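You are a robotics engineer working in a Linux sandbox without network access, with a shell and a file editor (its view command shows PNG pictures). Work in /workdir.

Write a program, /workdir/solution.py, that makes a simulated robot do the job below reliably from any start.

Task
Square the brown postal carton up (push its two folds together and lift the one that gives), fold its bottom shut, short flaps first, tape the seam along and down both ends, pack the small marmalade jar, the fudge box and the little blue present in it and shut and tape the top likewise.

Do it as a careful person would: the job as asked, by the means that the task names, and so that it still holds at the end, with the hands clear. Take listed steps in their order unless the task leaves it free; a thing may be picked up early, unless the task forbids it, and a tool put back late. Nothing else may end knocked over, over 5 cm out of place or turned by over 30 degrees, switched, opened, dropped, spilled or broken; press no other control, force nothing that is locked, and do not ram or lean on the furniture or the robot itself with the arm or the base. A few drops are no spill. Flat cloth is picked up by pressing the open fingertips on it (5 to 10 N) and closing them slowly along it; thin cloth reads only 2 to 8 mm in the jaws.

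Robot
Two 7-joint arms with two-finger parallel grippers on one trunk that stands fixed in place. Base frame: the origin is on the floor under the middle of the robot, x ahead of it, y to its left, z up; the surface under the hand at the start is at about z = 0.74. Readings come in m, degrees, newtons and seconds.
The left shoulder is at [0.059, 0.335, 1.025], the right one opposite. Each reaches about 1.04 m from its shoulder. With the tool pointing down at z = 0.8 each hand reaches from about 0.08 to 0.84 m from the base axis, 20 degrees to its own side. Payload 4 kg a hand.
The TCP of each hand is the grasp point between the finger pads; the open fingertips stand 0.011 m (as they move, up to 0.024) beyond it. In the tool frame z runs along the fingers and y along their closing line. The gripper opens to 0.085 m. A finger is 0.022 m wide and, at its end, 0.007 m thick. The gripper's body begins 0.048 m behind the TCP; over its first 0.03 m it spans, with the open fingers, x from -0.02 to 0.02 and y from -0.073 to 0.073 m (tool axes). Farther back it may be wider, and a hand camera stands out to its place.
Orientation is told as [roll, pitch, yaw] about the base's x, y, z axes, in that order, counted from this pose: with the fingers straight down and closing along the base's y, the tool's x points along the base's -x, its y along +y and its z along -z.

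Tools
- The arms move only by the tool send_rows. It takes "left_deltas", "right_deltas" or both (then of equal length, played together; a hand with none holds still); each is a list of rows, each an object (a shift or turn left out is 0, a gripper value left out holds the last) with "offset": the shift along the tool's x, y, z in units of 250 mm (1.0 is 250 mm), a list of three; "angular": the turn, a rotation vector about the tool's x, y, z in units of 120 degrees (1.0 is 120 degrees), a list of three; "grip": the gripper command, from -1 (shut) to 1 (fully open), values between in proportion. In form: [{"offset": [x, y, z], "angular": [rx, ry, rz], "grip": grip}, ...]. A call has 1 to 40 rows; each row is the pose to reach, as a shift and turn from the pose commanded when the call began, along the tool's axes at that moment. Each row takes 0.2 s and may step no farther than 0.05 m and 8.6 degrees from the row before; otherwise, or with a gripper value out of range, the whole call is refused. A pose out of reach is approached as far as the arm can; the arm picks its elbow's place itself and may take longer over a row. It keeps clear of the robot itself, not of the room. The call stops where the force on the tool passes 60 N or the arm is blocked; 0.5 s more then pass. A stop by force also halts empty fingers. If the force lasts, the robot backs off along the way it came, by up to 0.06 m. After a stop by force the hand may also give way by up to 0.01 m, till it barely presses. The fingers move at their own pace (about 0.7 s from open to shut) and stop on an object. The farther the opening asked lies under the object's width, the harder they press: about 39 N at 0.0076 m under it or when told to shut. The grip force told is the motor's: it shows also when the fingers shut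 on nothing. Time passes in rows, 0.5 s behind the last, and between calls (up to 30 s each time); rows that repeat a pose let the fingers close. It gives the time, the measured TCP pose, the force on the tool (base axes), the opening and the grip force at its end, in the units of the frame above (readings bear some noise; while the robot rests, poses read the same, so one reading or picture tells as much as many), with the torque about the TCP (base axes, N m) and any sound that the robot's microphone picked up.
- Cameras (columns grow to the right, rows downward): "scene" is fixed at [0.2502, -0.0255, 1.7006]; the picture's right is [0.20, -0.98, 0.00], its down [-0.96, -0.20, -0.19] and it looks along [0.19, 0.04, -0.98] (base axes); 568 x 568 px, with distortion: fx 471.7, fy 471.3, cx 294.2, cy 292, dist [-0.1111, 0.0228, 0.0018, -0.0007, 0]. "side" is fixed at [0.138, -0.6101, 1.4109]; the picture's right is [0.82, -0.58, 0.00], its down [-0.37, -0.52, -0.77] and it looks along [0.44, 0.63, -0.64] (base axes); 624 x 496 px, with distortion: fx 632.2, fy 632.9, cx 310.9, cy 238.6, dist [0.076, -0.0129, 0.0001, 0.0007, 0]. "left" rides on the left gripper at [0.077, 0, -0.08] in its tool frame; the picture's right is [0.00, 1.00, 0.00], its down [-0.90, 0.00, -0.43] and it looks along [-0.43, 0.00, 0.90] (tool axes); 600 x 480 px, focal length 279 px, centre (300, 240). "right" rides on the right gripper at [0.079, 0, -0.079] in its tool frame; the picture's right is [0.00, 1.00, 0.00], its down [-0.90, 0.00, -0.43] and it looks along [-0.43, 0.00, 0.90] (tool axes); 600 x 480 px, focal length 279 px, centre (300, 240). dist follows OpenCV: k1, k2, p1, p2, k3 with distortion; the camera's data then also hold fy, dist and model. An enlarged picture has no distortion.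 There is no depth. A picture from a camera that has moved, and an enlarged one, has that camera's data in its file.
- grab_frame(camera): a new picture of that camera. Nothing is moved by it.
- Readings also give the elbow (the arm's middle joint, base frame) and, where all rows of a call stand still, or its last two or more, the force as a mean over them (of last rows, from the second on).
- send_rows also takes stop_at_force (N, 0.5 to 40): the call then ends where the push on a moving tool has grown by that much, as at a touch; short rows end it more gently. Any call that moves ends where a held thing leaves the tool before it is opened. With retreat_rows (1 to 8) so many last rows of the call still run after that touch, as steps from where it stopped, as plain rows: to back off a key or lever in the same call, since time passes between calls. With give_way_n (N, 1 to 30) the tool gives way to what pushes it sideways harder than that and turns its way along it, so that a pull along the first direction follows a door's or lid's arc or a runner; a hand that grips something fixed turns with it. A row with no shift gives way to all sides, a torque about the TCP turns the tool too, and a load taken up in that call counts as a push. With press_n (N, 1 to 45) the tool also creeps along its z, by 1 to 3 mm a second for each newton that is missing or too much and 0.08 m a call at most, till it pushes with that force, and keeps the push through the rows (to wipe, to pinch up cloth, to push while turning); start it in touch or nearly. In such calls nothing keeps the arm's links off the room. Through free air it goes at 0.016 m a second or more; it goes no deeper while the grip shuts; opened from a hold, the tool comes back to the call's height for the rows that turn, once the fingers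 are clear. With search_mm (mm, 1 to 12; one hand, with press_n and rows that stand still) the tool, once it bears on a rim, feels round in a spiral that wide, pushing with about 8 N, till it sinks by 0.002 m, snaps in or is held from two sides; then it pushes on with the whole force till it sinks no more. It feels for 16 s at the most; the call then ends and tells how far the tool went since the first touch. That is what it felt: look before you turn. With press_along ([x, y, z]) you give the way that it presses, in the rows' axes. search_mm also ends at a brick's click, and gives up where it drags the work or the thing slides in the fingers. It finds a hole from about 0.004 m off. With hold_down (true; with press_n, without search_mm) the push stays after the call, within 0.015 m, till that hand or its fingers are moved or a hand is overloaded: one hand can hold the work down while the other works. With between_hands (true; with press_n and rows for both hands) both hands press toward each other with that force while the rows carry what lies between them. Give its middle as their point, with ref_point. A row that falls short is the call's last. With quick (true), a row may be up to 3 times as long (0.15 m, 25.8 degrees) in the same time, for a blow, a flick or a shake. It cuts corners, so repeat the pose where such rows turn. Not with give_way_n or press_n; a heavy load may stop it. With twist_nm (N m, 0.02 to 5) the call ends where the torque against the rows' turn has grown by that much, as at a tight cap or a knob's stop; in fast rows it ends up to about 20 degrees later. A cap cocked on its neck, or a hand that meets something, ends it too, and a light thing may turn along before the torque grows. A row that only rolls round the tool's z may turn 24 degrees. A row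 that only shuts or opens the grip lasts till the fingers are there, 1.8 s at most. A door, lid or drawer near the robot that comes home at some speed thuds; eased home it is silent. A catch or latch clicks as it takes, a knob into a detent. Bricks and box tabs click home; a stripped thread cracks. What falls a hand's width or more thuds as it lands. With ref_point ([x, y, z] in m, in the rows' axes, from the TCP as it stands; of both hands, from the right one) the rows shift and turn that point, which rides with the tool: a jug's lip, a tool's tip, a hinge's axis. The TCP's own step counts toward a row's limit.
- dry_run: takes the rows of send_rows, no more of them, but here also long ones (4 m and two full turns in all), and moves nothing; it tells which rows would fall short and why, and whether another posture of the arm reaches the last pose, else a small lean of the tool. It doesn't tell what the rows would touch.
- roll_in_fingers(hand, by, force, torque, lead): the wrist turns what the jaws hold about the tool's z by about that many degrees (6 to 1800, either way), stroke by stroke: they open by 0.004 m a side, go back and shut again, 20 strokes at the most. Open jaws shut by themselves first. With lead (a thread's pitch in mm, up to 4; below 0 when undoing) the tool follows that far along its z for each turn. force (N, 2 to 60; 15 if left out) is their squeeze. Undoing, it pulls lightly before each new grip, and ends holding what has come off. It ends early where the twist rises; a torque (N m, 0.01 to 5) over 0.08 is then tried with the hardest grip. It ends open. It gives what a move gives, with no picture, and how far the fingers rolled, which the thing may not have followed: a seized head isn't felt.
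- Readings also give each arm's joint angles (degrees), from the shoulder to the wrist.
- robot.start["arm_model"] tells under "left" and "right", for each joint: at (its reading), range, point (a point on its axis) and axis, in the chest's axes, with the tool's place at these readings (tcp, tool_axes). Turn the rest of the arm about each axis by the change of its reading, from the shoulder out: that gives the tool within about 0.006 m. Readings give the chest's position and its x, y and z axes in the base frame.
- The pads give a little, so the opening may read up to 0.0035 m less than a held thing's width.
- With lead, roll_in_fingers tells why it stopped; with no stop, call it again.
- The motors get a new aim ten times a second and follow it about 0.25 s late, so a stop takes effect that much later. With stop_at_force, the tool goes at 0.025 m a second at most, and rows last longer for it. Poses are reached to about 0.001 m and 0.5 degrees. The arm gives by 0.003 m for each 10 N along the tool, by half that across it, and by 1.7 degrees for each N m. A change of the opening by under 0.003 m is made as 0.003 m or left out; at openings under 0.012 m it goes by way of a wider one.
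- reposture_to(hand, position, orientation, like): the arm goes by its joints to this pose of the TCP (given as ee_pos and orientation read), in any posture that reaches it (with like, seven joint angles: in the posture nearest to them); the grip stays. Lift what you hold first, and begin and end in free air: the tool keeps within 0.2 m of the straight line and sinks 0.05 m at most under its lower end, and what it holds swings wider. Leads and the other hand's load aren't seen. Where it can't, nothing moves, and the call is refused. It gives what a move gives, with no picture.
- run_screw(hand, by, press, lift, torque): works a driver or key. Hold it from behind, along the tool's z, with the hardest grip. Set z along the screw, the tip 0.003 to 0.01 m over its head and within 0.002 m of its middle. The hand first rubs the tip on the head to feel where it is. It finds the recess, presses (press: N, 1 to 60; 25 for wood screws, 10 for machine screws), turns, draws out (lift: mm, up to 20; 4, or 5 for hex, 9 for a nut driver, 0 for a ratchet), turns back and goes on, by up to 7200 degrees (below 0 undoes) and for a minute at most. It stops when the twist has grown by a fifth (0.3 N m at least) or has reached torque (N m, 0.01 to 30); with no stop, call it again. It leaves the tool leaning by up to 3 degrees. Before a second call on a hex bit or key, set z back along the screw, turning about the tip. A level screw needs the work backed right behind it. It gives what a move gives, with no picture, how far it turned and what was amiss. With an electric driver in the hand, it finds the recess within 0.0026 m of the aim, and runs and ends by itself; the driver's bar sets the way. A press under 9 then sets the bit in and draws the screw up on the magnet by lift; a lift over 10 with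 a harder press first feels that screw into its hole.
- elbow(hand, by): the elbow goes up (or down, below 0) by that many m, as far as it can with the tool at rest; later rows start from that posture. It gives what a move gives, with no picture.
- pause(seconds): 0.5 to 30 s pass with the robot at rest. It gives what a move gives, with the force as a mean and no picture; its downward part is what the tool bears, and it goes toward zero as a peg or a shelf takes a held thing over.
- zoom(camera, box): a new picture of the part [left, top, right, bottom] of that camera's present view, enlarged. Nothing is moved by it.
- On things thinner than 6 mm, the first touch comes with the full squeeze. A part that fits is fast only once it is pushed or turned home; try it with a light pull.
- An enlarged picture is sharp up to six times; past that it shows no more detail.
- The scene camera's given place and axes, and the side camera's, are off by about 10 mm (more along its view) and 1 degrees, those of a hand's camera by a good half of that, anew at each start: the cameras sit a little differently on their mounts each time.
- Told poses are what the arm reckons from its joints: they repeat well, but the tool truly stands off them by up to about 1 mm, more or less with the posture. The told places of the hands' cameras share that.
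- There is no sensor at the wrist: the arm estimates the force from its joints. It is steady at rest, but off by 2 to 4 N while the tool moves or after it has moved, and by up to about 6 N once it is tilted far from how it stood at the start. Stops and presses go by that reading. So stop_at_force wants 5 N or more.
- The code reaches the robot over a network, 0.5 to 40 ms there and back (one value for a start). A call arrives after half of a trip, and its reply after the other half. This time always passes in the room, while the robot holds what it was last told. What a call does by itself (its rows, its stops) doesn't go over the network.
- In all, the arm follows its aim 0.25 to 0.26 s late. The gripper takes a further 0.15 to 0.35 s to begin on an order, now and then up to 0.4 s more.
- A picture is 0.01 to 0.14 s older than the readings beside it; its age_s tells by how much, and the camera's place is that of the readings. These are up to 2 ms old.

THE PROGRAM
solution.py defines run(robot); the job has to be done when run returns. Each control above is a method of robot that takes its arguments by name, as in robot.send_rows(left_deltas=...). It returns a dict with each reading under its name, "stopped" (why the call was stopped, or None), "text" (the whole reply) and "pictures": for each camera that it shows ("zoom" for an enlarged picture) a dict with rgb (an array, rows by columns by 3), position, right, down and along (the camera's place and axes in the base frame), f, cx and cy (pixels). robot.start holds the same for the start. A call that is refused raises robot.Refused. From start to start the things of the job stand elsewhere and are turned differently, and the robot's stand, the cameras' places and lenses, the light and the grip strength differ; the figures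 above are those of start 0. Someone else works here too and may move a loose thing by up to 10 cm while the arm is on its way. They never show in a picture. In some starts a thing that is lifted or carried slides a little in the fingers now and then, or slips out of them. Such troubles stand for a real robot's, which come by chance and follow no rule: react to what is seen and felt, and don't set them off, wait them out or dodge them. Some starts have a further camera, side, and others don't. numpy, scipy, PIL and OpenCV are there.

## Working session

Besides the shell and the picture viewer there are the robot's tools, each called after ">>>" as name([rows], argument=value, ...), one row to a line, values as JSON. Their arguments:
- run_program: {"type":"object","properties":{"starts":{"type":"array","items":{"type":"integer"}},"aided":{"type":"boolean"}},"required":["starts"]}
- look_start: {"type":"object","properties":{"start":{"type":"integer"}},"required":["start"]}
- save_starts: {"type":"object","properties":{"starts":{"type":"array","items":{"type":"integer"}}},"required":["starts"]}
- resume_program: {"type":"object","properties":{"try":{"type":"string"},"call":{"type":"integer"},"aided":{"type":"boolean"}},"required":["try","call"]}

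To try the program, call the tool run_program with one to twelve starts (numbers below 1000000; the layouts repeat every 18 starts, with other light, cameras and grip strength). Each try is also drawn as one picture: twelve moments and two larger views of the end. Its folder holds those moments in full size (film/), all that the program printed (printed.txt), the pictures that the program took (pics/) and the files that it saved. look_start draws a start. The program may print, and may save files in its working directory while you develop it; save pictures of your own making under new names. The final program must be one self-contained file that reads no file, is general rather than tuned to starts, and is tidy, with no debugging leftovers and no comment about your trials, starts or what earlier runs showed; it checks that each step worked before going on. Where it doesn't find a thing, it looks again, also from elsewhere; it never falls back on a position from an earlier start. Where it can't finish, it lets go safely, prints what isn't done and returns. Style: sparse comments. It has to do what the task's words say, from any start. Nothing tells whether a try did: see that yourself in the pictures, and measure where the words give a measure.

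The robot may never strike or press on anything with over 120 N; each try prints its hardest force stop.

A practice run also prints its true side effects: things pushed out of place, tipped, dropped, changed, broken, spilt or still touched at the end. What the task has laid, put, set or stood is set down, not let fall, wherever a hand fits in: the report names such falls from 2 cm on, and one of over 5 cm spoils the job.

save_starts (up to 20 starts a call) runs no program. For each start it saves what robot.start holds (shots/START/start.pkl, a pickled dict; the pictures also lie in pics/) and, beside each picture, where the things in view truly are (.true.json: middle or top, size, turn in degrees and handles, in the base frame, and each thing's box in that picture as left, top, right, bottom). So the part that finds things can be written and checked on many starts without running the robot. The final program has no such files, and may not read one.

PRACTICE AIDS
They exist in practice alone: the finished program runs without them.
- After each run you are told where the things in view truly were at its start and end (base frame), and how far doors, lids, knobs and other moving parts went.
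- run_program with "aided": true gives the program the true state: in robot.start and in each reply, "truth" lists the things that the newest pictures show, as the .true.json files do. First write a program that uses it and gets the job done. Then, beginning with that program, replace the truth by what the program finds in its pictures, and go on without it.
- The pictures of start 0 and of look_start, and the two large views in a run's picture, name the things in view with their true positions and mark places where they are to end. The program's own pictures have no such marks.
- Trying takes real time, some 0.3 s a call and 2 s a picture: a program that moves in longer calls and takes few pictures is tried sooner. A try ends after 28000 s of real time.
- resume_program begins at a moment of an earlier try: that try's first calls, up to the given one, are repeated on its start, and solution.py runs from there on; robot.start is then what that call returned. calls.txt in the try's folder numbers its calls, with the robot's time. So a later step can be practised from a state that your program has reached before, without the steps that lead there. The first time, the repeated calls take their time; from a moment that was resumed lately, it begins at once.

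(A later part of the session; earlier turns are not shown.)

View /workdir/v/a.jpg

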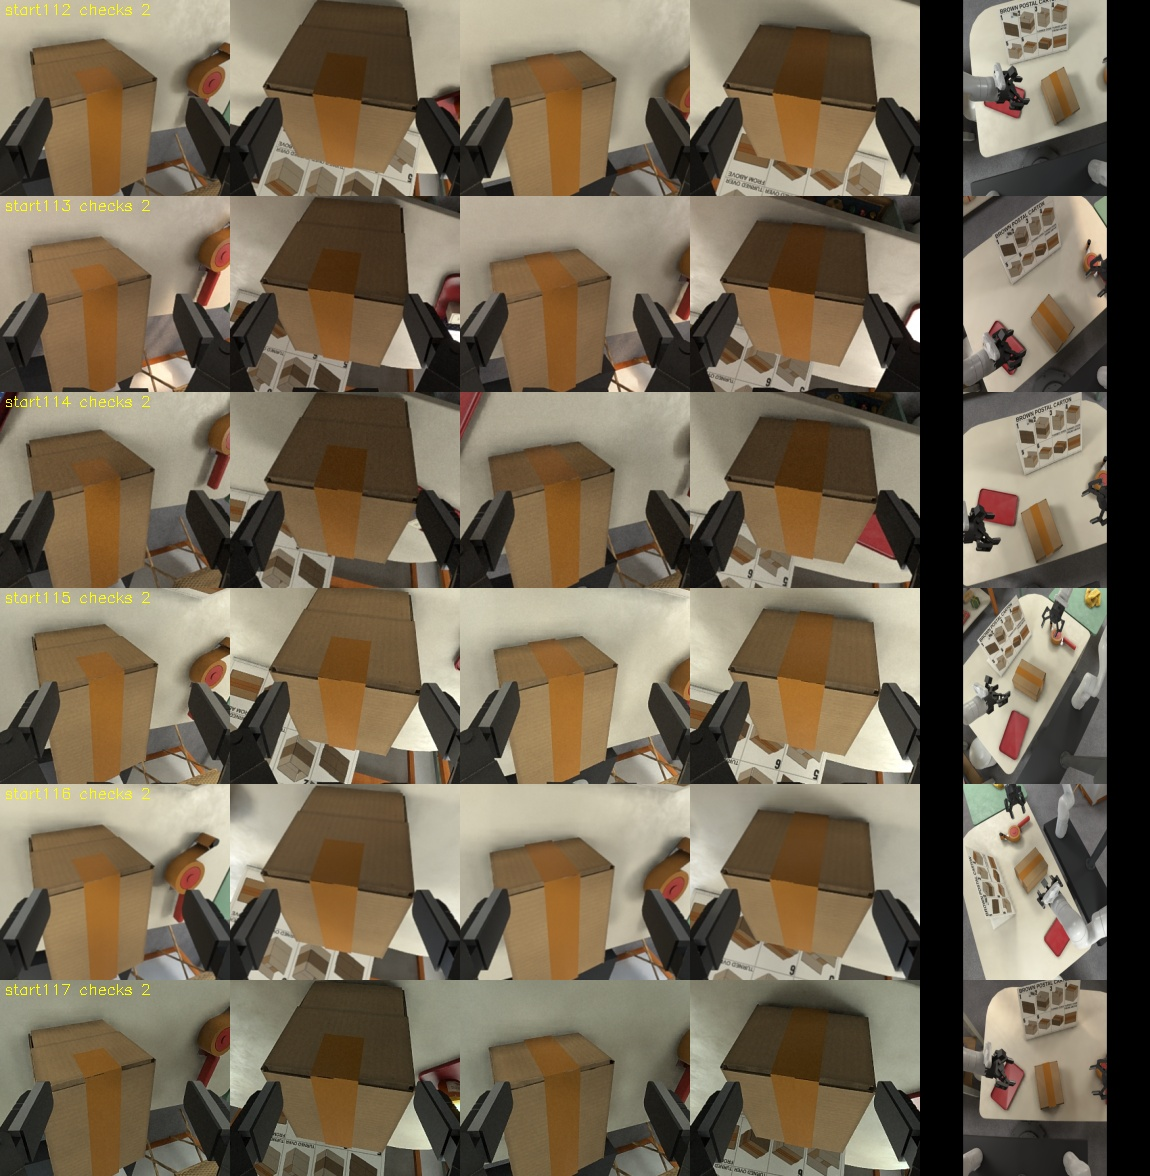

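```bash
cd /workdir && sed -n 1,520p solution.py
```

```text
import re
from contextlib import suppress

import cv2
import numpy as np
from scipy.optimize import least_squares
from scipy.spatial.transform import Rotation as Rot

X, Y, Z = np.eye(3)
DOWN = np.diag([-1.0, 1.0, -1.0])
HANDS = ("left", "right")
SIDE = {"left": 1, "right": -1}
OPEN = 0.085

# The carton's inner length and width, wall height, flap length and board thickness.
LENGTH, WIDTH, HEIGHT, FLAP, BOARD = 0.21, 0.15, 0.111, 0.0755, 0.0035


class Trouble(Exception):
    pass


class Slipped(Trouble):
    pass


class OutOfReach(Trouble):
    pass


class NotFound(Trouble):
    pass


def vec(*a):
    return np.array(a, float)


def unit(v):
    return np.asarray(v, float) / np.linalg.norm(v)


def sin(deg):
    return np.sin(np.radians(deg))


def cos(deg):
    return np.cos(np.radians(deg))


def turn(axis, deg):
    return Rot.from_rotvec(unit(axis) * np.radians(deg)).as_matrix()


def pose(p=(0, 0, 0), R=np.eye(3)):
    T = np.eye(4)
    T[:3, :3], T[:3, 3] = R, p
    return T


def flat(x, y, z, yaw):
    return pose((x, y, z), turn(Z, yaw))


def yaw_of(T):
    return np.degrees(np.arctan2(T[1, 0], T[0, 0]))


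def wrap(deg, period=360):
    return (deg + period / 2) % period - period / 2


def inv(T):
    return np.linalg.inv(T)


def apply(T, P):
    return np.asarray(P, float) @ T[:3, :3].T + T[:3, 3]


def shifted(T, d):
    return pose(T[:3, 3] + d, T[:3, :3])


def about(point, axis, deg):
    R = turn(axis, deg)
    return pose(point - R @ point, R)


def nudge(p):
    return pose(p[:3], Rot.from_rotvec(p[3:], degrees=True).as_matrix())


def blend(A, B, t):
    w = Rot.from_matrix(B[:3, :3] @ A[:3, :3].T).as_rotvec()
    return pose(A[:3, 3] + t * (B[:3, 3] - A[:3, 3]), Rot.from_rotvec(w * t).as_matrix() @ A[:3, :3])


def gap(A, B):
    return (np.linalg.norm(A[:3, 3] - B[:3, 3]),
            np.degrees(Rot.from_matrix(B[:3, :3] @ A[:3, :3].T).magnitude()))


def near(A, B, distance, deg):
    return bool(np.all(np.less(gap(A, B), (distance, deg))))


def axes(z, x):
    z = unit(z)
    x = unit(x - z * (x @ z))
    return np.c_[x, np.cross(z, x), z]


def tip_length(opening):
    return np.sqrt(0.0575 ** 2 - (opening / 2 - 0.0057) ** 2) - 0.033


def tip_at(point, R, opening, edge=0):
    """The TCP pose that puts the fingertips' middle (or their edge at tool x = edge * 11 mm) at the point."""
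    return pose(np.asarray(point, float) - R @ vec(0.011 * edge, 0, tip_length(opening)), R)


def inward(hand, tilt, camera):
    """Fingers down and tilted toward the other hand, with the camera on the outer (1) or inner (-1) side."""
    s = SIDE[hand]
    return turn(X, -s * tilt) @ axes(-Z, s * camera * Y)


def both(make):
    return {h: make(h, SIDE[h]) for h in HANDS}


def chain(keys):
    keys = list(keys)
    return {h: [k[h] for k in keys] for h in keys[0]}


class Arm:
    """Kinematics of one arm, to foresee which poses and wrist turns are within its joints' ranges."""

    def __init__(self, start, hand):
        model = start["arm_model"][hand]
        chest = pose(start["chest position"], np.array(start["chest axes"]).T)
        self.at, self.range = np.array(model["at"]), np.array(model["range"])
        self.range[1, 0] = -10  # leaning farther back, the shoulder flips over
        self.points = apply(chest, model["point"])
        self.axes = np.array([unit(a) for a in model["axis"]]) @ chest[:3, :3].T
        self.tool = chest @ pose(model["tcp"], axes(model["tool_axes"][2], np.array(model["tool_axes"][0])))
        self.shoulder = self.points[1]
        self.wrist = apply(inv(self.tool), self.points[5])

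    def forward(self, q):
        T, points, axes_ = np.eye(4), [], []
        turns = Rot.from_rotvec(self.axes * np.radians(q - self.at)[:, None]).as_matrix()
        for p, a, R in zip(self.points, self.axes, turns):
            points.append(apply(T, p))
            axes_.append(T[:3, :3] @ a)
            T = T @ pose(p - R @ p, R)
        T = T @ self.tool
        return T, np.r_[np.cross(axes_, T[:3, 3] - points).T, 0.3 * np.array(axes_).T]

    def follow(self, q, path, elbow=None):
        """The joint angles along a path of close poses, the third tending to the elbow's, and the worst miss."""
        q, out, miss = np.array(q, float), [], 0.0
        for goal in path:
            for i in range(5):
                T, J = self.forward(q)
                e = np.r_[goal[:3, 3] - T[:3, 3], 0.3 * Rot.from_matrix(goal[:3, :3] @ T[:3, :3].T).as_rotvec()]
                drift = np.radians(np.clip((elbow or 0) - q[2], -5, 5)) * np.eye(7)[2] * (i < 2 and elbow is not None)
                q = q + np.degrees(drift + J.T @ np.linalg.solve(J @ J.T + 3e-4 * np.eye(6), e - J @ drift))
            miss = max(miss, np.linalg.norm(e))
            out.append(q)
        return np.array(out), miss

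    def posture(self, T, elbow):
        q = vec(0, 25, 0, 90, 0, 65, 0)
        return wrap(self.follow(q, sweep(self.forward(q)[0], T) + [T] * 15, elbow)[0][-1])

    def margin(self, q):
        return np.min(np.minimum(q - self.range[:, 0], self.range[:, 1] - q))

    def within_reach(self, T):
        """The pose, shifted level toward or away from the shoulder as far as the arm needs."""
        d = apply(T, self.wrist) - self.shoulder
        r = np.hypot(d[0], d[1])
        least, most = (np.sqrt(max(k ** 2 - d[2] ** 2, 0.03)) for k in (0.27, 0.71))
        return shifted(T, vec(d[0], d[1], 0) * (np.clip(r, least, most) / r - 1))


def reading(reply, hand):
    R = Rot.from_euler("xyz", reply[hand + "_orientation"], degrees=True).as_matrix() @ DOWN
    return pose(reply[hand + "_ee_pos"], R)


def sweep(A, B, extra=0):
    """Poses from A to B that swing the fingers the short way and roll by so many extra degrees."""
    swings = [Rot.align_vectors([T[:3, 2]], [-Z])[0] for T in (A, B)]
    r0, r1 = (yaw_of(s.as_matrix().T @ T[:3, :3] @ DOWN) for s, T in zip(swings, (A, B)))
    s0, s1 = (s.as_rotvec() for s in swings)
    roll = wrap(r1 - r0) + extra
    n = int(max(np.hypot(roll, np.degrees(np.linalg.norm(s1 - s0))) / 7, gap(A, B)[0] / 0.04)) + 1
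    return [pose(A[:3, 3] + t * (B[:3, 3] - A[:3, 3]),
                 Rot.from_rotvec(s0 + t * (s1 - s0)).as_matrix() @ turn(Z, r0 + t * roll) @ DOWN)
            for t in np.linspace(0, 1, n + 1)[1:]]


class Bot:
    def __init__(self, robot):
        self.robot = robot
        self.last = robot.start
        self.cmd = {h: self.measured(h) for h in HANDS}
        self.holding = {}
        self.heard = ""
        self.arms = {h: Arm(robot.start, h) for h in HANDS}

    def measured(self, h):
        return reading(self.last, h)

    def force(self, h):
        return np.array(self.last[h + "_wrist_force"])

    def opening(self, h):
        return self.last[h + "_opening"]

    def tip(self, h, edge=0):
        return apply(self.measured(h), (0.011 * edge, 0, tip_length(self.opening(h))))

    def rows(self, h, path, grip=None):
        back = inv(self.cmd[h])
        out = []
        for T in path:
            D = back @ T
            row = {"offset": (D[:3, 3] / 0.25).tolist(),
                   "angular": (np.degrees(Rot.from_matrix(D[:3, :3]).as_rotvec()) / 120).tolist()}
            if grip is not None:
                row["grip"] = float(np.clip(grip / OPEN * 2 - 1, -1, 1))
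            out.append(row)
        return out

    def subdivide(self, ways, step, deg):
        paths = {h: [] for h in ways}
        at = dict(self.cmd)
        for goals in zip(*ways.values()):
            gaps = [gap(at[h], T) for h, T in zip(ways, goals)]
            n = max(1, int(np.ceil(max(max(d / step, a / deg) for d, a in gaps) - 1e-6)))
            for h, T in zip(ways, goals):
                paths[h] += [blend(at[h], T, (i + 1) / n) for i in range(n)]
                at[h] = T
        return paths

    def move(self, ways, step=0.04, deg=8.0, grip=None, **options):
        """Takes each hand through its poses, in step with the other. Returns why it was stopped, if it was."""
        ways = {h: [w] if isinstance(w, np.ndarray) else list(w) for h, w in ways.items()}
        misses = 0
        for _ in range(60):
            paths = self.subdivide(ways, step, deg)
            total = len(next(iter(paths.values())))
            n = 1
            while n < min(total, 40) and all(gap(self.cmd[h], paths[h][n])[1] < 170 for h in ways):
                n += 1
            self.last = self.robot.send_rows(
                **{h + "_deltas": self.rows(h, paths[h][:n], grip) for h in ways}, **options)
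            self.heard += self.last.get("heard", "") + " "
            short = next((self.last[key] for key in self.last if "out of reach" in key), None)
            why = self.last["stopped"]
            for h in HANDS if why else ways:
                self.cmd[h] = self.measured(h) if why or short else paths[h][n - 1]
            self.check_hold()
            if why:
                if "left the tool" not in why:
                    return why
                row = re.search(r"row (\d+)", why)
                n = min(int(row.group(1)), n) - 1 if row else n - 1
            elif short:
                n = int(re.search(r"row (\d+)", short).group(1))
                misses += 1
                if n == total or misses > 3:
                    raise OutOfReach("a pose is out of reach: " + short)
            elif n == total:
                return None
            ways = {h: paths[h][n:] for h in ways}
        return "the move was interrupted again and again"

    def check_hold(self):
        for h, (name, width) in self.holding.items():
            if self.opening(h) < width - 0.0035 or self.last[h + "_finger_force"] < 2:
                del self.holding[h]
                raise Slipped(f"the {name} slipped out of the fingers")

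    def go(self, ways, step=0.04, **options):
        why = self.move(ways, step, **options)
        if why:
            raise Trouble(why)

    def grip(self, hands, opening):
        return self.move({h: [self.cmd[h]] * 2 for h in hands}, grip=opening)

    def squeeze(self, h, width, force):
        """Shuts the jaws step by step until they press with this force, or at once with all they have if there is none."""
        for opening in width - vec(0.003, 0.006, 0.009) if force else [0]:
            self.grip([h], opening)
            if force and self.last[h + "_finger_force"] > force:
                break

    def route(self, h, goal, height):
        """Up to the height, across and down, with the wrist rolling the way that it can. Also how well it fits."""
        arm = self.arms[h]
        a, b = (arm.within_reach(shifted(T, Z * (height - T[2, 3]))) if height > T[2, 3] else T
                for T in (self.cmd[h], goal))
        best = None
        for extra in (0, 360, -360):
            parts = [sweep(self.cmd[h], a), sweep(a, b, extra), sweep(b, goal)]
            parts[1][:-1] = map(arm.within_reach, parts[1][:-1])
            q, miss = arm.follow(self.last[h + "_joint angles"], sum(parts, []))
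            fit = min(arm.margin(q[-1]), arm.margin(q) + 10) - 1000 * miss
            if best is None or fit > best[0]:
                best = fit, parts
            if abs(q[-1, 6]) < 180:
                break
        return best

    def travel(self, goals, height=0.0, grip=None):
        routes = {h: self.route(h, T, height)[1] for h, T in goals.items()}
        ways = {h: [] for h in goals}
        for k in range(3):
            n = max(len(parts[k]) for parts in routes.values())
            for h, parts in routes.items():
                ways[h] += [parts[k][int(np.ceil((i + 1) * len(parts[k]) / n)) - 1] for i in range(n)]
        self.go(ways, 0.048, deg=8.5, grip=grip)

    def pause(self, seconds):
        self.last = self.robot.pause(seconds=seconds)

    def reposture(self, h, T, elbow):
        self.last = self.robot.reposture_to(
            hand=h, position=T[:3, 3].tolist(), like=self.arms[h].posture(T, elbow).tolist(),
            orientation=Rot.from_matrix(T[:3, :3] @ turn(Y, 1e-3) @ DOWN).as_euler("xyz", degrees=True).tolist())
        self.cmd[h] = self.measured(h) if self.last["stopped"] else T
        self.check_hold()
        if self.last["stopped"]:
            raise Trouble(self.last["stopped"])

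    def fly(self, goals, height=0.0, elbows=None):
        """Takes open hands to poses in free air, by the joints where rows fall short or leave the elbow elsewhere."""
        with suppress(OutOfReach):
            self.travel(goals, height, OPEN)
        for h, T in goals.items():
            if not near(self.cmd[h], self.measured(h), 0.0025, 1.5):
                self.cmd[h] = self.measured(h)
            if not near(self.cmd[h], T, 0.01, 3) or elbows and abs(self.last[h + "_joint angles"][2] - elbows[h]) > 15:
                self.reposture(h, T, elbows[h] if elbows else 0)


def ramp(a, low, high):
    return np.clip((a - low) / (high - low), 0, 1).astype(np.float32)


def sample(image, uv):
    return cv2.remap(image, uv.astype(np.float32), None, cv2.INTER_LINEAR)


def closed(image, size):
    return cv2.morphologyEx(image, cv2.MORPH_CLOSE, np.ones((size, size), np.uint8))


def corners(*ranges):
    return np.array(np.meshgrid(*ranges, indexing="ij"), float).reshape(len(ranges), -1).T


def grid(half, step):
    g = np.arange(-round(half / step), round(half / step) + 1) * step
    return np.dstack(np.meshgrid(g, g, [0.0], indexing="ij"))


def circle(r, n):
    return r * np.array([(cos(a), sin(a), 0) for a in np.arange(n) * 360 / n])


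class Camera:
    """A hand's camera: its colour cast, taken from the table, and how it sits off its told place."""

    def __init__(self, picture):
        px = cv2.GaussianBlur(picture["rgb"].astype(np.float32), (0, 0), 1)[:300].reshape(-1, 3)
        px = px[px.min(1) >= np.percentile(px.min(1), 60)]
        px = px[px.max(1) <= max(245, np.percentile(px.max(1), 10))]
        self.white = np.median(px / px.mean(1, keepdims=True), 0)
        self.offset, self.tips, self.shift = np.eye(4), np.zeros(3), np.zeros(3)

    def fit_fingers(self, views):
        """Finds the shift that puts the edges of the open fingertips where they are seen."""
        def edges(out):
            x, y, z = 0.011 + out, OPEN / 2 - out, end + out
            P = np.r_[corners([x - 0.0015], OPEN / 2 + np.linspace(0.002, 0.005, 6), [z - 0.002]),
                      corners(np.linspace(-0.007, 0.005, 6), [y], [z]),
                      corners([-x], [y], end - np.linspace(0.004, 0.02, 6))]
            return apply(inv(v.told) @ v.hand, np.r_[P, P * (1, -1, 1)])

        v, end, best = views[0], tip_length(OPEN), np.zeros(3)
        image = np.max([v.maps["not black"] for v in views], 0)
        for step, band in ((0.001, 0.0012), (0.0002, 0.0004)):
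            shifts = best + step * vec(1, 1, 2) * corners(*[range(-15, 16)] * 3)
            outer, inner = (sample(image, v.pixels(edges(out) - shifts[:, None])) for out in (band, -band))
            best = shifts[(outer - inner).mean(1).argmax()]
        self.tips, self.shift = apply(inv(v.told) @ v.hand, end * Z), best
        self.adjust(np.zeros(6))

    def adjust(self, p):
        self.offset = pose(self.tips) @ nudge(p) @ pose(self.shift - self.tips)


class View:
    def __init__(self, reply, hand, camera, shade=False):
        p = reply["pictures"][hand]
        self.camera, self.hand = camera, reading(reply, hand)
        self.told = pose(p["position"], np.c_[p["right"], p["down"], p["along"]])
        self.f, self.middle = p["f"], vec(p["cx"], p["cy"])
        raw = cv2.GaussianBlur(p["rgb"].astype(np.float32), (0, 0), 0.7)
        self.rgb = raw / camera.white
        r, g, b = cv2.split(self.rgb)
        light = r + g + b + 30
        self.light = light / np.percentile(light, 90)
        red, yellow = (r - g) / light, (g - b) / light
        thin, wide = light / closed(light, 5), light / closed(light, 17)
        gold = ramp(yellow - np.maximum(red, 0), 0.03, 0.07)
        pale = ramp(np.hypot(red, yellow), 0.06, 0.04) * ramp(self.light, 0.35, 0.45)
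        glare = ramp(raw[..., 1], 235, 250)
        self.maps = {"brown": ramp(np.minimum(red, yellow), 0.022, 0.045) * ramp(np.maximum(red, yellow), 0.13, 0.11),
                     "red": ramp(red - np.maximum(2 * yellow, 0), 0.035, 0.07), "blue": ramp(-yellow, 0.045, 0.08),
                     "orange": ramp(np.minimum(2 * red, yellow), 0.09, 0.12),
                     "warm": ramp(np.minimum(red, yellow), 0.012, 0.025),
                     "gold": gold, "lid": np.maximum(gold, glare), "pale": np.maximum(pale, glare),
                     "not black": ramp(self.light + 6 * np.maximum(red, 0), 0.35, 0.75), "tint": red + yellow,
                     "line": ramp(thin, 0.96, 0.86), "groove": ramp(wide, 0.72, 0.58),
                     "marmalade": ramp(np.minimum(red / 2, yellow), 0.08, 0.11)}
        if shade:
            self.maps["pale"] = ramp(b / np.percentile(g, 90), 0.07, 0.12) * ramp(abs(b / (r + 1) - 0.72), 0.26, 0.2)
            self.maps["blue"] = ramp(-yellow, 0.02, 0.045)
        self.maps["ink"] = self.maps["line"] * closed(self.maps["pale"], 9)
        self.clear = np.ones(light.shape, np.float32)
        w = reply[hand + "_opening"] / 2
        for s in (1, -1):
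            for part in (corners((-0.011, 0.011), (s * w, s * (w + 0.009)), (tip_length(2 * w), -0.03)),
                         np.r_[corners((-0.016, 0.016), (s * w, s * (w + 0.02)), [-0.025]),
                               corners((-0.02, 0.02), (0, s * 0.073), [-0.062])]):
                hull = cv2.convexHull(self.project(apply(self.hand, part)).astype(np.int32))
                cv2.fillConvexPoly(self.clear, hull, 0)
        self.clear = cv2.erode(self.clear, np.ones((31, 31), np.uint8))

    def frame(self):
        return self.told @ self.camera.offset

    def pixels(self, Q):
        return self.f * Q[..., :2] / np.maximum(Q[..., 2:], 0.01) + self.middle

    def project(self, P):
        return self.pixels(apply(inv(self.frame()), P))

    def outline(self, parts, colour, reach):
        """Points on the convex parts' joint outline (as weights of corners), its normals, and the edge found there."""
        uv = self.project(parts).astype(np.float32)
        filled = np.zeros(self.clear.shape, np.float32)
        weights, normals, eye = [], [], np.eye(uv.size // 2).reshape(*uv.shape[:2], -1)
        for k, points in enumerate(uv):
            hull = cv2.convexHull(points, returnPoints=False).ravel()
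            cv2.fillConvexPoly(filled, (16 * points[hull]).astype(np.int32), 1, shift=4)
            for i, j in zip(hull, np.roll(hull, -1)):
                d = points[j] - points[i]
                for t in np.linspace(0, 1, int(min(np.hypot(*d) / 6, 60)) + 1)[1:-1]:
                    weights.append((1 - t) * eye[k, i] + t * eye[k, j])
                    normals.append(unit((d[1], -d[0])))
        weights, normals = np.array(weights), np.array(normals)
        at = weights @ uv.reshape(-1, 2)
        steps = np.arange(-reach - 4, reach + 5)
        lines = at[:, None] + steps[:, None] * normals[:, None]
        keep = (sample(filled, lines)[:, reach + 6] < 0.5) & (sample(self.clear, lines).min(1) > 0.5)
        rise = cv2.filter2D(sample(self.maps[colour], lines), -1, vec(1, 1, 1, 0, -1, -1, -1)[None] / 3)
        best = np.argmax((rise - 0.2 * abs(steps) / reach)[:, 4:-4], 1) - reach
        slope = np.linalg.norm(np.gradient(sample(self.rgb, lines), axis=1), axis=2) ** 4 + 1e-6
        slope *= abs(steps - best[:, None]) <= 3
        found = at + (slope @ steps / slope.sum(1))[:, None] * normals
        seen = keep & (rise[:, 4:-4].max(1) > 0.4)
        return weights[seen], normals[seen], found[seen], keep.sum()


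def carton_boards(shear, upper, lower):
    """The corners of the twelve boards about the middle; upper and lower are the (long, short) flaps' angles."""
    a, b = LENGTH / 2 * X, WIDTH / 2 * vec(sin(shear), cos(shear), 0)
    ring, boards = [-a - b, a - b, a + b, b - a], []
    for k in range(4):
        p, q = ring[k], ring[(k + 1) % 4]
        along, half, height = unit(q - p), np.linalg.norm(q - p) / 2, HEIGHT / 2 - k % 2 * BOARD
        wall = pose((p + q) / 2, axes(Z, along)) @ pose(-BOARD / 2 * Y)
        boards.append(apply(wall, corners((-half, half), (-BOARD / 2, BOARD / 2), (-height, height))))
        for s, angles in ((1, upper), (-1, lower)):
            flap = corners((BOARD - half, half - BOARD), (-BOARD / 2, BOARD / 2), (0, s * FLAP))
            boards.append(apply(wall @ pose(s * height * Z, turn(X, -s * angles[k % 2])), flap))
    return np.array(boards)


def carton_at(F, lying, shear, long, short, lower):
    """The carton's boards resting on the level frame, with the upper (or near) flaps at the long and short angles."""
    roll = -90 if shear > 80 else shear
    boards = carton_boards(shear, (long, short), (lower, lower))
    if lying:
        boards = boards @ (turn(Y, -90) @ turn(Z, roll)).T
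    return apply(F, boards - Z * boards[..., 2].min())


def fit_outline(views, colour, model, guess, spread, reaches=(20, 10, 5, 3)):
    """Fits the model's numbers to the views. Also returns the share of its outline that lies on the colour's edge."""
    x = np.zeros(len(guess))
    for reach in reaches:
        edges = [v.outline(model(guess + x * spread), colour, reach) for v in views]

        def misses(x):
            P = model(guess + x * spread).reshape(-1, 3)
            return np.concatenate([np.sum((v.project(w @ P) - found) * n, 1) for v, (w, n, found, _) in zip(views, edges)])

        def costs(x):
            e = misses(x) / (reach / 4)
```

```bash
cd /workdir && sed -n 520,980p solution.py
```

```text
            e = misses(x) / (reach / 4)
            return np.r_[np.sign(e) * np.sqrt(np.log1p(e * e)), x]

        x = least_squares(costs, x, max_nfev=8).x
    return guess + x * spread, np.sum(abs(misses(x)) < 2) / max(sum(e[3] for e in edges), 40)


def search_carton(views, F, shape):
    """The frame around F at which most of the carton is seen brown."""
    boards = carton_at(np.eye(4), **shape).reshape(-1, 3)
    inner = boards.mean(0) + 0.88 * (boards - boards.mean(0))
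    shifts = np.arange(-0.14, 0.141, 0.01)
    frames = [F @ flat(x, y, 0, yaw) for x, y, yaw in corners(shifts, shifts, range(-42, 43, 6))]
    P = np.array([apply(T, inner) for T in frames])
    brown = sum(sample(0.6 + v.clear * (v.maps["brown"] - 0.6), v.project(P)).mean(1) for v in views)
    return frames[brown.argmax()]


def find_leaflet(views, table):
    """The frame at the foot of the leaflet that leans behind the work, x into its face, known by its eight drawings."""
    columns = np.arange(-1.5, 2) * 0.102
    drawn = corners([0], np.r_[columns - 0.028, columns + 0.028], (0.052, 0.096, 0.2))
    blank = np.r_[corners([0], np.linspace(-0.2, 0.2, 9), (0.02, 0.135)),
                  corners([0], (-0.26, -0.21, 0.21, 0.26), (0.05, 0.09))]

    def share(frames, points):
        P = points @ frames[:, :3, :3].transpose(0, 2, 1) + frames[:, None, :3, 3]
        sums = sum(sample(np.dstack([v.clear * v.maps["warm"], v.clear]), v.project(P)).sum(1) for v in views)
        return sums[:, 0] / (sums[:, 1] + 10)

    best = vec(0.68, -0.17, 0)
    for step in (vec(0.015, 0.02, 3), vec(0.003, 0.004, 1)):
        places = best + step * corners(*[range(-11, 12)] * 3)
        frames = np.array([flat(x, y, table, yaw) for x, y, yaw in places]) @ pose(R=turn(Y, 27))
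        score = share(frames, drawn) - 2 * share(frames, blank)
        best = places[score.argmax()]
    return frames[score.argmax()] if score.max() > 0.4 else None


def from_above(views, colour, middle, half, step):
    """A colour's map on the level plane through the middle, by preference from the steepest view."""
    P = grid(half, step) + middle
    total = weight = 0
    for v in views:
        uv, d = v.project(P), v.frame()[:3, 3] - P
        w = sample(v.clear, uv) * (d[..., 2] / np.linalg.norm(d, axis=2)) ** 8
        total, weight = total + w * sample(v.maps[colour], uv), weight + w
    return (total / (weight + 1e-9)).astype(np.float32)


def oblong(P, x, y):
    return np.maximum(abs(P[..., 0]) - x, abs(P[..., 1]) - y)


def disc(P, r):
    return np.hypot(P[..., 0], P[..., 1]) - r


# How things look from above: their radius, the turn that repeats them, and (colour, weight, height, shape) patches.
LOOKS = {
    "carton": (0.25, 180, [("brown", 1, 0.008, lambda P: oblong(P, 0.131, 0.178))]),
    "gun": (0.16, 360, [("red", 0.33, 0.054, lambda P: disc(P - (0.059, 0.025, 0), 0.036)),
                        ("line", 0.33, 0.054, lambda P: abs(disc(P - (0.059, 0.025, 0), 0.037)) - 0.001),
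                        ("red", 0.33, 0.045, lambda P: oblong(P - (-0.063, 0, 0), 0.064, 0.011))]),
    "jar": (0.04, 1, [("lid", 0.5, 0.06, lambda P: disc(P, 0.026)),
                      ("gold", 0.5, 0.06, lambda P: abs(disc(P, 0.014)) - 0.012)]),
    "toppled jar": (0.045, 90, [("orange", 0.7, 0.03, lambda P: oblong(P, 0.0275, 0.0275)),
                                ("marmalade", 0.7, 0.03, lambda P: oblong(P, 0.026, 0.026))]),
    "fudge box": (0.065, 180, [("pale", 0.3, 0.036, lambda P: oblong(P, 0.045, 0.024)),
                               ("ink", 0.75, 0.035, lambda P: abs(oblong(P, 0.041, 0.02)) - 0.001),
                               ("ink", 0.35, 0.035, lambda P: oblong(P, 0.03, 0.007))]),
    "present": (0.065, 180, [("blue", 1, 0.039, lambda P: oblong(abs(P) - (0.0245, 0.015, 0), 0.018, 0.011))]),
}
FOUND = 0.33


def match(views, name, middle, span, step, yaws):
    """The level frame within span of the middle at which the thing's looks fit best, and how well."""
    radius, _, patches = LOOKS[name]
    scores, spot = 0, grid(radius, step)
    for colour, weight, height, shape in patches:
        image = from_above(views, colour, middle + height * Z, radius + span, step)
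        layers = []
        for yaw in yaws:
            d = shape(spot @ turn(Z, yaw))
            inside = ramp(d, step / 2, -step / 2)
            beside = ramp(d, 0.004 + 2 * step, 0.004) - inside
            layers.append(cv2.matchTemplate(image, inside / inside.sum() - beside / beside.sum(), cv2.TM_CCORR))
        scores = scores + weight * np.array(layers)
    peak = np.unravel_index(scores.argmax(), scores.shape)
    good = np.argwhere(scores > scores.max() - 0.015)
    k, i, j = good[abs(good - peak).max(1) <= 6].mean(0)
    x, y = middle[:2] + (vec(i, j) - (scores.shape[1] - 1) / 2) * step
    return flat(x, y, middle[2], np.interp(k, range(len(yaws)), yaws)), scores.max()


def find(views, name, middle, span):
    period = LOOKS[name][1]
    step = 0.005 if name == "carton" else 0.002
    T, _ = match(views, name, middle, span, step, np.arange(-period / 2, period / 2, 4))
    return match(views, name, T[:3, 3], 4 * step, step / 2, yaw_of(T) + np.arange(-5, 6))


# The gun's frame has its origin in the roller, x from the handle to the roller and z up as the gun lies.
ROLLER, HUB, GUN_MIDDLE = 0.0115, vec(-0.107, 0.059, 0.025), vec(-0.165, 0.034, 0)
GUN_HULL = np.r_[HUB + circle(0.053, 24), HUB + circle(0.053, 24) - 0.052 * Z,
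                 corners([-0.295], (0.023, 0.045), (-0.016, 0.016)),
                 corners([ROLLER], (-0.01, 0.02), (-0.029, 0.027)), corners([-0.17], [0.02], [-0.029])]


def search_gun(views, middle, span):
    """The frame of a gun that has fallen, by an ever finer random search for its handle, roll and hub."""
    along = np.linspace(-0.29, -0.18, 4)
    handle, beside = corners(along, (0.026, 0.042), (-0.013, 0.013)), corners(along[:2], (0, 0.068), (-0.035, 0.035))
    roll, hub = np.r_[HUB + circle(0.05, 10) - 0.003 * Z, HUB + circle(0.05, 10) - 0.047 * Z], HUB + circle(0.03, 8)

    def likeness(v, M, p):
        def share(points, image):
            return sample(v.clear * image, v.project((points - GUN_MIDDLE) @ M + p[:, None])).mean(1)

        red, sight = v.maps["red"], v.frame()[:3, 3] - p
        facing = ramp(np.sum(sight * M[:, 2], 1) / np.linalg.norm(sight, axis=1), 0.1, 0.3)
        return (share(handle, red - 0.1) - 0.5 * share(beside, red) + facing * share(hub, red - 0.5)
                + share(roll, np.maximum(v.maps["orange"], red) - 0.1))

    rng, n = np.random.default_rng(0), 30000
    R, p = Rot.from_quat(rng.normal(size=(n, 4))), middle + rng.uniform(-span, span, (n, 3))
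    for spread in np.geomspace(1, 0.04, 14):
        M = R.as_matrix().transpose(0, 2, 1)
        p[:, 2] = middle[2] - ((GUN_HULL - GUN_MIDDLE) @ M)[..., 2].min(1)
        score = np.mean([likeness(v, M, p) for v in views], 0)
        best = np.argsort(-score)[:300].repeat(20)
        G = pose(p[best[0]], M[best[0]].T) @ pose(-GUN_MIDDLE)
        noise = spread * rng.normal(size=(len(best), 6))
        R, p = R[best] * Rot.from_rotvec(noise[:, :3] * (1.2, 0.3, 0.3)), p[best] + 0.025 * noise[:, 3:]
    return G, score.max() / 2


LYING, BOTTOM_UP, UPRIGHT = LENGTH / 2 + BOARD, HEIGHT / 2 + FLAP, (HEIGHT + BOARD) / 2
TUBE_END = corners([BOTTOM_UP + 0.02], (-0.08, 0.08), [0])
WALL, RIM, TAB = LENGTH / 2 + BOARD, LENGTH / 2 - BOARD, 0.047

GUN_SEEN = pose(GUN_MIDDLE - 0.029 * Z)
GUN_GRIP = pose((-0.178, 0.034, 0.004), axes(-Z, X))
GUN_UPRIGHT = np.c_[-Z, X, -Y]
# How far the roll and the wrist stand out behind the carton's top when a strip is begun.
GUN_BEHIND = np.r_[corners([0.285], (-0.03, 0.03), [0.012]), corners([0.27], (-0.1, -0.2, -0.28, -0.35), [0.09])]

CONTENTS = ("jar", "fudge box", "present")
# Each thing's width; the grip force that is enough; where its foot is let go in the carton; the hand's pose over its foot.
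THINGS = {
    "jar": (0.052, 16, pose((-0.038, 0, 2 * BOARD)), pose((0, 0, 0.045), turn(Y, 2) @ axes(-Z, X))),
    "toppled jar": (0.0545, 16, pose((-0.038, 0, 2 * BOARD)), pose((0, 0, 0.026), turn(Y, 2) @ axes(-Z, X))),
    "fudge box": (0.0475, 7, pose((0.046, 0.037, 2 * BOARD + 0.009), turn(X, 21)),
                  pose((-0.012, 0, 0.03), turn(Y, -24) @ axes(-Z, X))),
    "present": (0.052, 11, pose((0.048, -0.037, 2 * BOARD + 0.009), turn(X, -21)),
                pose((-0.014, 0, 0.032), turn(Y, -24) @ axes(-Z, X))),
}
HAND_POINTS = np.r_[corners([0], (-0.073, 0.073), [-0.06]), corners((-0.057, 0.091), (-0.017, 0.017), (-0.09, -0.13)),
                    corners((-0.035, 0.07), (-0.035, 0.035), (-0.15, -0.19))]


def overhead(T, height, pitch=25):
    """The hand's pose with its camera so high above the frame's origin, at full pitch looking straight down."""
    return T @ pose(height * Z, turn(Y, -pitch) @ axes(-Z, X)) @ pose((-0.078, 0, 0.08))


def raised(poses, by):
    return {h: shifted(T, by * Z) for h, T in poses.items()}


class Job:
    def __init__(self, robot):
        self.bot = Bot(robot)
        self.cameras = {h: Camera(robot.grab_frame(camera=h)["pictures"][h]) for h in HANDS}
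        self.table = 0.74
        self.carton = self.work = flat(0.435, -0.175, self.table, 12)
        self.shape = dict(lying=True, shear=88, long=0, short=0, lower=0)
        self.places, self.leaflet, self.tray = {}, None, None
        self.jar, self.gun_fallen = "jar", False
        self.gun_grip, self.hub, self.gun_home = GUN_GRIP, None, None

    # Looking

    def look(self, hands=HANDS, shade=False):
        return [View({**self.bot.last, **self.bot.robot.grab_frame(camera=h)}, h, self.cameras[h], shade) for h in hands]

    def stand_by(self, F=None, swing=15):
        level = shifted(self.work if F is None else F, 0.12 * Z)
        self.bot.fly(both(lambda h, s: level @ pose(R=turn(Y, swing * s)) @ pose((0, s * 0.2, 0.21), inward(h, 48, -1))),
                     elbows={"left": -20, "right": -65})

    def survey(self):
        """Views the table from three sides, finds everything, and calibrates the hand cameras on the carton's edges."""
        def model(p):
            for h, q in zip(HANDS, (p[4:10], p[10:])):
                self.cameras[h].adjust(q)
            return carton_at(flat(*p[:4]), **self.shape)

        for x, y in ((0.4, -0.2), (0.36, 0), (0.44, -0.3)):
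            self.bot.fly(both(lambda h, s: overhead(flat(x, y + 0.2 * s, self.table, 180 + 15 * s), 0.42, 12)))
            views = self.look()
            F = find(views, "carton", vec(0.45, y, self.table), 0.3)[0]
            x, y = np.clip(F[:2, 3], (0.42, -0.26), (0.48, 0))
            self.bot.fly(both(lambda h, s: overhead(flat(x + 0.16, y + 0.21 * s, self.table, 0), 0.44, 15)))
            views += self.look()
            self.stand_by(flat(x, y, self.table, 0))
            views += self.look()
            for k, h in enumerate(HANDS):
                self.cameras[h].fit_fingers(views[k::2])
            F = find(views, "carton", F[:3, 3], 0.15)[0]
            p, share = fit_outline(views, "brown", model, np.r_[F[:3, 3], yaw_of(F), np.zeros(12)],
                                   vec(0.02, 0.02, 0.005, 3, *([0.0003] * 3 + [0.4] * 3) * 2))
            if share > 0.75:
                break
            model(np.zeros(16))
        else:
            raise Trouble("no flat carton was found")
        self.table, self.carton = p[2], flat(*p[:4])
        for name in ("gun", *CONTENTS):
            self.places[name] = find(views, name, vec(0.45, -0.5 if name == "gun" else 0.15, self.table), 0.3)[0]
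        self.leaflet = find_leaflet(views, self.table)
        self.choose_work_place(views)

    def clear_of_leaflet(self, points):
        """The work place, drawn back so far that these points of its frame are in front of the leaflet."""
        if self.leaflet is None:
            return self.work
        D = inv(self.leaflet) @ self.work
        P = apply(D, points)
        depth = np.max(P[(abs(P[:, 1]) < 0.25) & (P[:, 2] < 0.33), 0], initial=0)
        return self.work @ pose(-X * min(depth / D[0, 0], 0.12))

    def choose_work_place(self, views):
        """The spot within both arms' easy reach at which the carton stands on the table and clear of the tray."""
        middle, step = vec(0.45, -0.18, self.table), 0.005
        pale, brown, red = (from_above(views, c, middle, 0.25, step) for c in ("pale", "brown", "red"))
        self.tray = (grid(0.25, step) + middle)[cv2.blur(red, (3, 3)) > 0.8]

        def cost(F):
            P = apply(inv(F), grid(0.25, step) + middle)
            return (100 * red[oblong(P, 0.145, 0.095) < 0].mean() + gap(F, self.work)[0]
                    + ramp(pale + brown, 0.5, 0.3)[oblong(P, 0.12, 0.08) < 0].mean())

        self.work = min((flat(x, y, self.table, 12) for x, y in corners(
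            np.arange(0.435, 0.471, step), np.arange(-0.2, -0.174, step))), key=cost)

    def fit_carton(self, views):
        shape, give = self.shape, 0.01 if self.shape["shear"] > 80 else 1

        def fit(F):
            return fit_outline(views, "brown", lambda p: carton_at(
                flat(p[0], p[1], self.table, p[2]), **{**shape, "shear": p[3], "long": p[4]}),
                vec(*F[:2, 3], yaw_of(F), shape["shear"], shape["long"]),
                vec(0.02, 0.02, 5, 8 * give, (15 if shape["long"] > 20 else 2) * give))

        p, share = fit(self.carton)
        if share < 0.7:
            p, share = max((p, share), fit(search_carton(views, self.carton, shape)), key=lambda result: result[1])
        if share > 0.55:
            self.carton = flat(p[0], p[1], self.table, p[2])
            shape.update(shear=p[3], long=p[4])
        return share > 0.55

    def locate(self, **shape):
        """Stands back and finds the carton, which must by now have this shape."""
        self.shape.update(shape)
        for swing in (15, -5, 25):
            self.stand_by(swing=swing)
            if self.fit_carton(self.look()):
                return
        raise Trouble("the carton does not look as it should")

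    def clearance(self, T):
        P = apply(inv(self.carton) @ T, HAND_POINTS)
        return np.maximum(oblong(P, WALL, WIDTH / 2 + BOARD), P[:, 2] - HEIGHT - FLAP - BOARD).min()

    def close_look(self, h, name, grasp, high):
        """Hovers over the thing until it is seen to lie still there. Returns its frame, turned to suit the hand."""
        bot, T, period = self.bot, self.places[name], LOOKS[name][1]
        lookouts = [flat(x, SIDE[h] * y - 0.2, self.table, 0)
                    for x, y in ((0.45, 0.35), (0.55, 0.25), (0.45, 0.5), (0.42, 0.15))]

        def ease(T):
            fit = min(bot.route(h, goal, high)[0] for goal in (T @ grasp, overhead(T, 0.26)))
            return min(fit, 30) + 2000 * min(self.clearance(T @ grasp), 0.02)

        for _ in range(8):
            T = max((T @ flat(0, 0, 0, a) for a in range(0, 360, max(period, 45))), key=ease)
            beside = oblong(apply(inv(self.carton), T[:3, 3]), WALL, WIDTH / 2) < 0.08
            goal = bot.arms[h].within_reach(overhead(T, 0.32 if beside else 0.26))
            bot.fly({h: goal}, 0 if near(bot.cmd[h], goal, 0.05, 30) else high)
            seen, score = find(self.look([h]), name, T[:3, 3], 0.14)
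            seen = seen @ flat(0, 0, 0, round(wrap(yaw_of(T) - yaw_of(seen)) / period) * period)
            if score > FOUND and near(seen, T, 0.012, 10):
                self.places[name] = seen
                return seen
            while score <= FOUND and lookouts:
                bot.fly({h: bot.arms[h].within_reach(overhead(lookouts[0], 0.42))}, high)
                seen, score = find(self.look([h]), name, lookouts.pop(0)[:3, 3], 0.3)
            if score <= FOUND:
                break
            T = seen
        raise NotFound(f"the {name} was not found")

    # Holding

    def grasp(self, h, name, T, width, opening, force=None):
        bot = self.bot
        bot.go({h: shifted(T, 0.06 * Z)}, 0.02, grip=opening)
        if not bot.move({h: T}, 0.005, stop_at_force=12):
            place = self.places[name]
            seen, score = match(self.look([h]), name, place[:3, 3], 0.04, 0.002, yaw_of(place) + vec(-8, 0, 8))
            if score > FOUND / 2 and near(seen, place, 0.01, 20):
                bot.squeeze(h, width, force)
                if abs(bot.opening(h) - width) < 0.004:
                    bot.holding[h] = name, bot.opening(h)
                    return True
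                bot.grip([h], opening)
        bot.go({h: shifted(T, 0.08 * Z)}, 0.015)
        return False

    def release(self, h, opening):
        self.bot.holding.pop(h, None)
        self.bot.grip([h], opening)

    def rise(self, h, by):
        with suppress(OutOfReach):
            self.bot.go({h: shifted(self.bot.cmd[h], by * Z)}, 0.015)

    def after_slip(self, h, name):
        self.gun_fallen |= name == "gun"
        self.places[name] = pose((*self.bot.cmd[h][:2, 3], self.table), self.places[name][:3, :3])
        self.release(h, 0.07)
        self.rise(h, 0.08)

    # Squaring and turning

    def folds(self, long, short, press, cramped=()):
        """The fingertips on the two outer folds, with the lower long and short walls raised by these angles."""
        K = blend(self.carton @ pose((0, (WIDTH - LENGTH) / 2, BOARD)),
                  self.clear_of_leaflet(TUBE_END) @ pose((0, WIDTH / 2, BOARD + 0.001)), np.clip((long - 15) / 65, 0, 1))
        left, right = LENGTH * vec(0, cos(long), sin(long)), WIDTH * vec(0, -cos(short), sin(short))
        d = unit(left - right) * press / 2
        tilts = {"left": max(11, short - 26), "right": max(12, long - 36), **dict.fromkeys(cramped, -20)}
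        return both(lambda h, s: K @ tip_at((left if s > 0 else right) - s * d, inward(h, tilts[h], -1), 0.05, 1))

    def lack(self, F):
        """How much room each hand would lack, from its shoulder or the other things, beside a flat carton on this frame."""
        things = np.vstack([apply(self.places["gun"] @ inv(GUN_SEEN), GUN_HULL),
                            *(apply(self.places[name], circle(0.05, 12)) for name in CONTENTS)])
        hands = {h: F @ inv(self.carton) @ T for h, T in self.folds(0, 2, -0.02).items()}
        return both(lambda h, s: max(gap(self.bot.arms[h].within_reach(hands[h]), hands[h])[0],
                                     -oblong(apply(inv(F), things) - 0.2 * s * Y, 0.06, 0.035).min()))

    def roomy_place(self):
        def cost(D):
            lack = sum(sum(self.lack(shifted(F @ D, d)).values()) for d in circle(0.008, 4))
            tray = np.vstack([apply(inv(blend(self.carton, F @ D, t)), self.tray) for t in (0.5, 1)])
            brush = -oblong(tray, 0.14, 0.21).min(initial=0)
            return 20 * (lack + brush) + gap(D, np.eye(4)) @ vec(1, 0.002)

        F = blend(self.carton, self.work, 0.6)
        shifts = corners((-0.02, 0, 0.02), np.arange(-0.06, 0.061, 0.01), (-10, 0, 10))
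        return F @ min((flat(x, y, 0, yaw) for x, y, yaw in shifts), key=cost)

    def slide_flat(self, goal, cramped):
        """Slides the flat carton by its folds, with the hands that lack room leaning over it."""
        bot, start, way = self.bot, self.carton, []
        bot.go(chain(self.folds(0, 2, press, cramped) for press in (-0.02, 0.004)), 0.003)
        for t in np.linspace(0, 1, 7):
            self.carton = blend(start, goal, t)
            way.append(self.folds(0, 2, 0.004, cramped))
        bot.go(chain(way + [self.folds(0, 2, -0.02, cramped)]), 0.005)
        bot.go(raised(bot.cmd, 0.08), 0.015)

    def reach_folds(self):
        """Sets the fingers down beside the folds, and feels the table's height in doing so."""
        bot, slides = self.bot, 0
        for _ in range(8):
            before = self.carton
            cramped = [h for h, lack in self.lack(before).items() if lack > 0.001 and slides < 2]
            bot.travel(raised(self.folds(0, 2, -0.02, cramped), 0.08), self.table + 0.2, grip=0.05)
            if not self.fit_carton(self.look()):
                self.locate()
                bot.travel(raised(self.folds(0, 2, -0.02, cramped), 0.08), self.table + 0.2, grip=0.05)
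            if not near(before, self.carton, 0.01, 4):
                continue
            beside = self.folds(0, 2, -0.02, cramped)
            if not bot.move(raised(beside, 0.008), 0.005, stop_at_force=12):
                for depth in (0.002, 0.004, 0.006):
                    bot.go({"left": shifted(beside["left"], -depth * Z)}, 0.002)
                    if (bot.measured("left") - bot.cmd["left"])[2, 3] > 0.0012:
                        break
            felt = min(bot.tip("left", edge)[2] for edge in (-1, 1)) - self.table
            if abs(felt) < 0.005:
                self.table += felt
                self.carton, self.work = shifted(self.carton, felt * Z), shifted(self.work, felt * Z)
                if not cramped:
                    return
                self.slide_flat(self.roomy_place(), cramped)
                slides += 1
        raise Trouble("the fingers find no room beside the folds")

    def square(self):
        bot, folds = self.bot, self.folds
        for lift in (5, 8, 3.5, 11):
            self.reach_folds()
            bot.move(chain(folds(0, *k) for k in ((2, -0.02), (2, 0.008), (lift, 0.012), (lift, 0.03), (lift + 5, 0.03),
                                                  (18, 0.022), (25, 0.016))), 0.003)
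            span = np.linalg.norm(bot.tip("left", 1) - bot.tip("right", 1))
            if 0.344 < span < 0.355:
                break
            bot.go(chain([folds(0, 8, 0.004), folds(0, 8, -0.02)]), 0.005)
            bot.go(raised(bot.cmd, 0.08), 0.015)
            self.locate()
        else:
            raise Trouble("the carton does not open")
        bot.go(chain(folds(a, 25, np.interp(a, [0, 35, 65], [0.016, 0.008, 0.005])) for a in range(10, 81, 10)),
               0.01, deg=4)
        # Folded card springs back by about 50 degrees, and less the longer it is held.
        bot.go(chain(folds(80, a, 0.003) for a in (35, 45, 51)), 0.006)
        bot.pause(10)
        bot.go(chain([folds(82, a, 0.003) for a in (35, 20, 10)] + [folds(82, 7, -0.002)]), 0.008)
        bot.go({h: [shifted(T, self.work[:3, :3] @ (0, SIDE[h] * y, z)) for y, z in ((0.025, 0), (0.05, 0.06))]
                for h, T in bot.cmd.items()}, 0.006)
        self.carton = self.clear_of_leaflet(TUBE_END) @ pose(0.007 * Y)
        self.locate(shear=4)

    def carry(self, goal, angle, before, after, offset=0.0):
        """Clamps the long walls, the left fingers as a pivot, turns the near end up and sets the carton on the goal."""
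        bot, F = self.bot, self.carton

        def clamp(t, lift, out):
            a = angle * t
            level = shifted(blend(F, goal, t), Z * (before * cos(a) + after * sin(a) + lift))
            middle, reach = turn(Y, a) @ (offset * X), (WIDTH / 2 + BOARD + out) * Y
            return {"left": level @ tip_at(middle + reach, turn(Y, 25) @ inward("left", 52, -1), 0, 1),
                    "right": level @ tip_at(middle - reach, turn(Y, a - angle / 1.8) @ inward("right", 54, -1), OPEN, 1)}

        bot.grip(["left"], 0)
        bot.go(clamp(0, 0.06, 0.04))
        bot.go(clamp(0, 0, 0.02), 0.015)
        bot.go(clamp(0, 0, -0.004), 0.004)
        bot.go(chain(clamp(t, 0.012, -0.004) for t in np.linspace(0, 1, 10)), 0.015, deg=5)
        bot.go(clamp(1, 0.001, -0.004), 0.003)
        bot.go(chain([clamp(1, 0.001, 0.015), clamp(1, 0.06, 0.04)]), 0.008)
        self.carton = goal

    def turn_bottom_up(self):
        self.carry(self.work, 90, LYING, BOTTOM_UP)
        self.locate(lying=False)

    def turn_upright(self):
        self.carry(self.clear_of_leaflet(TUBE_END), 90, BOTTOM_UP, LYING)
        self.locate(lying=True, long=0, short=0, lower=90)
        self.carry(self.work, 90, LYING, UPRIGHT, -0.015)
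        self.locate(lying=False)

    def middle(self):
        return shifted(self.carton, Z * (UPRIGHT if self.shape["lower"] else BOTTOM_UP))
```

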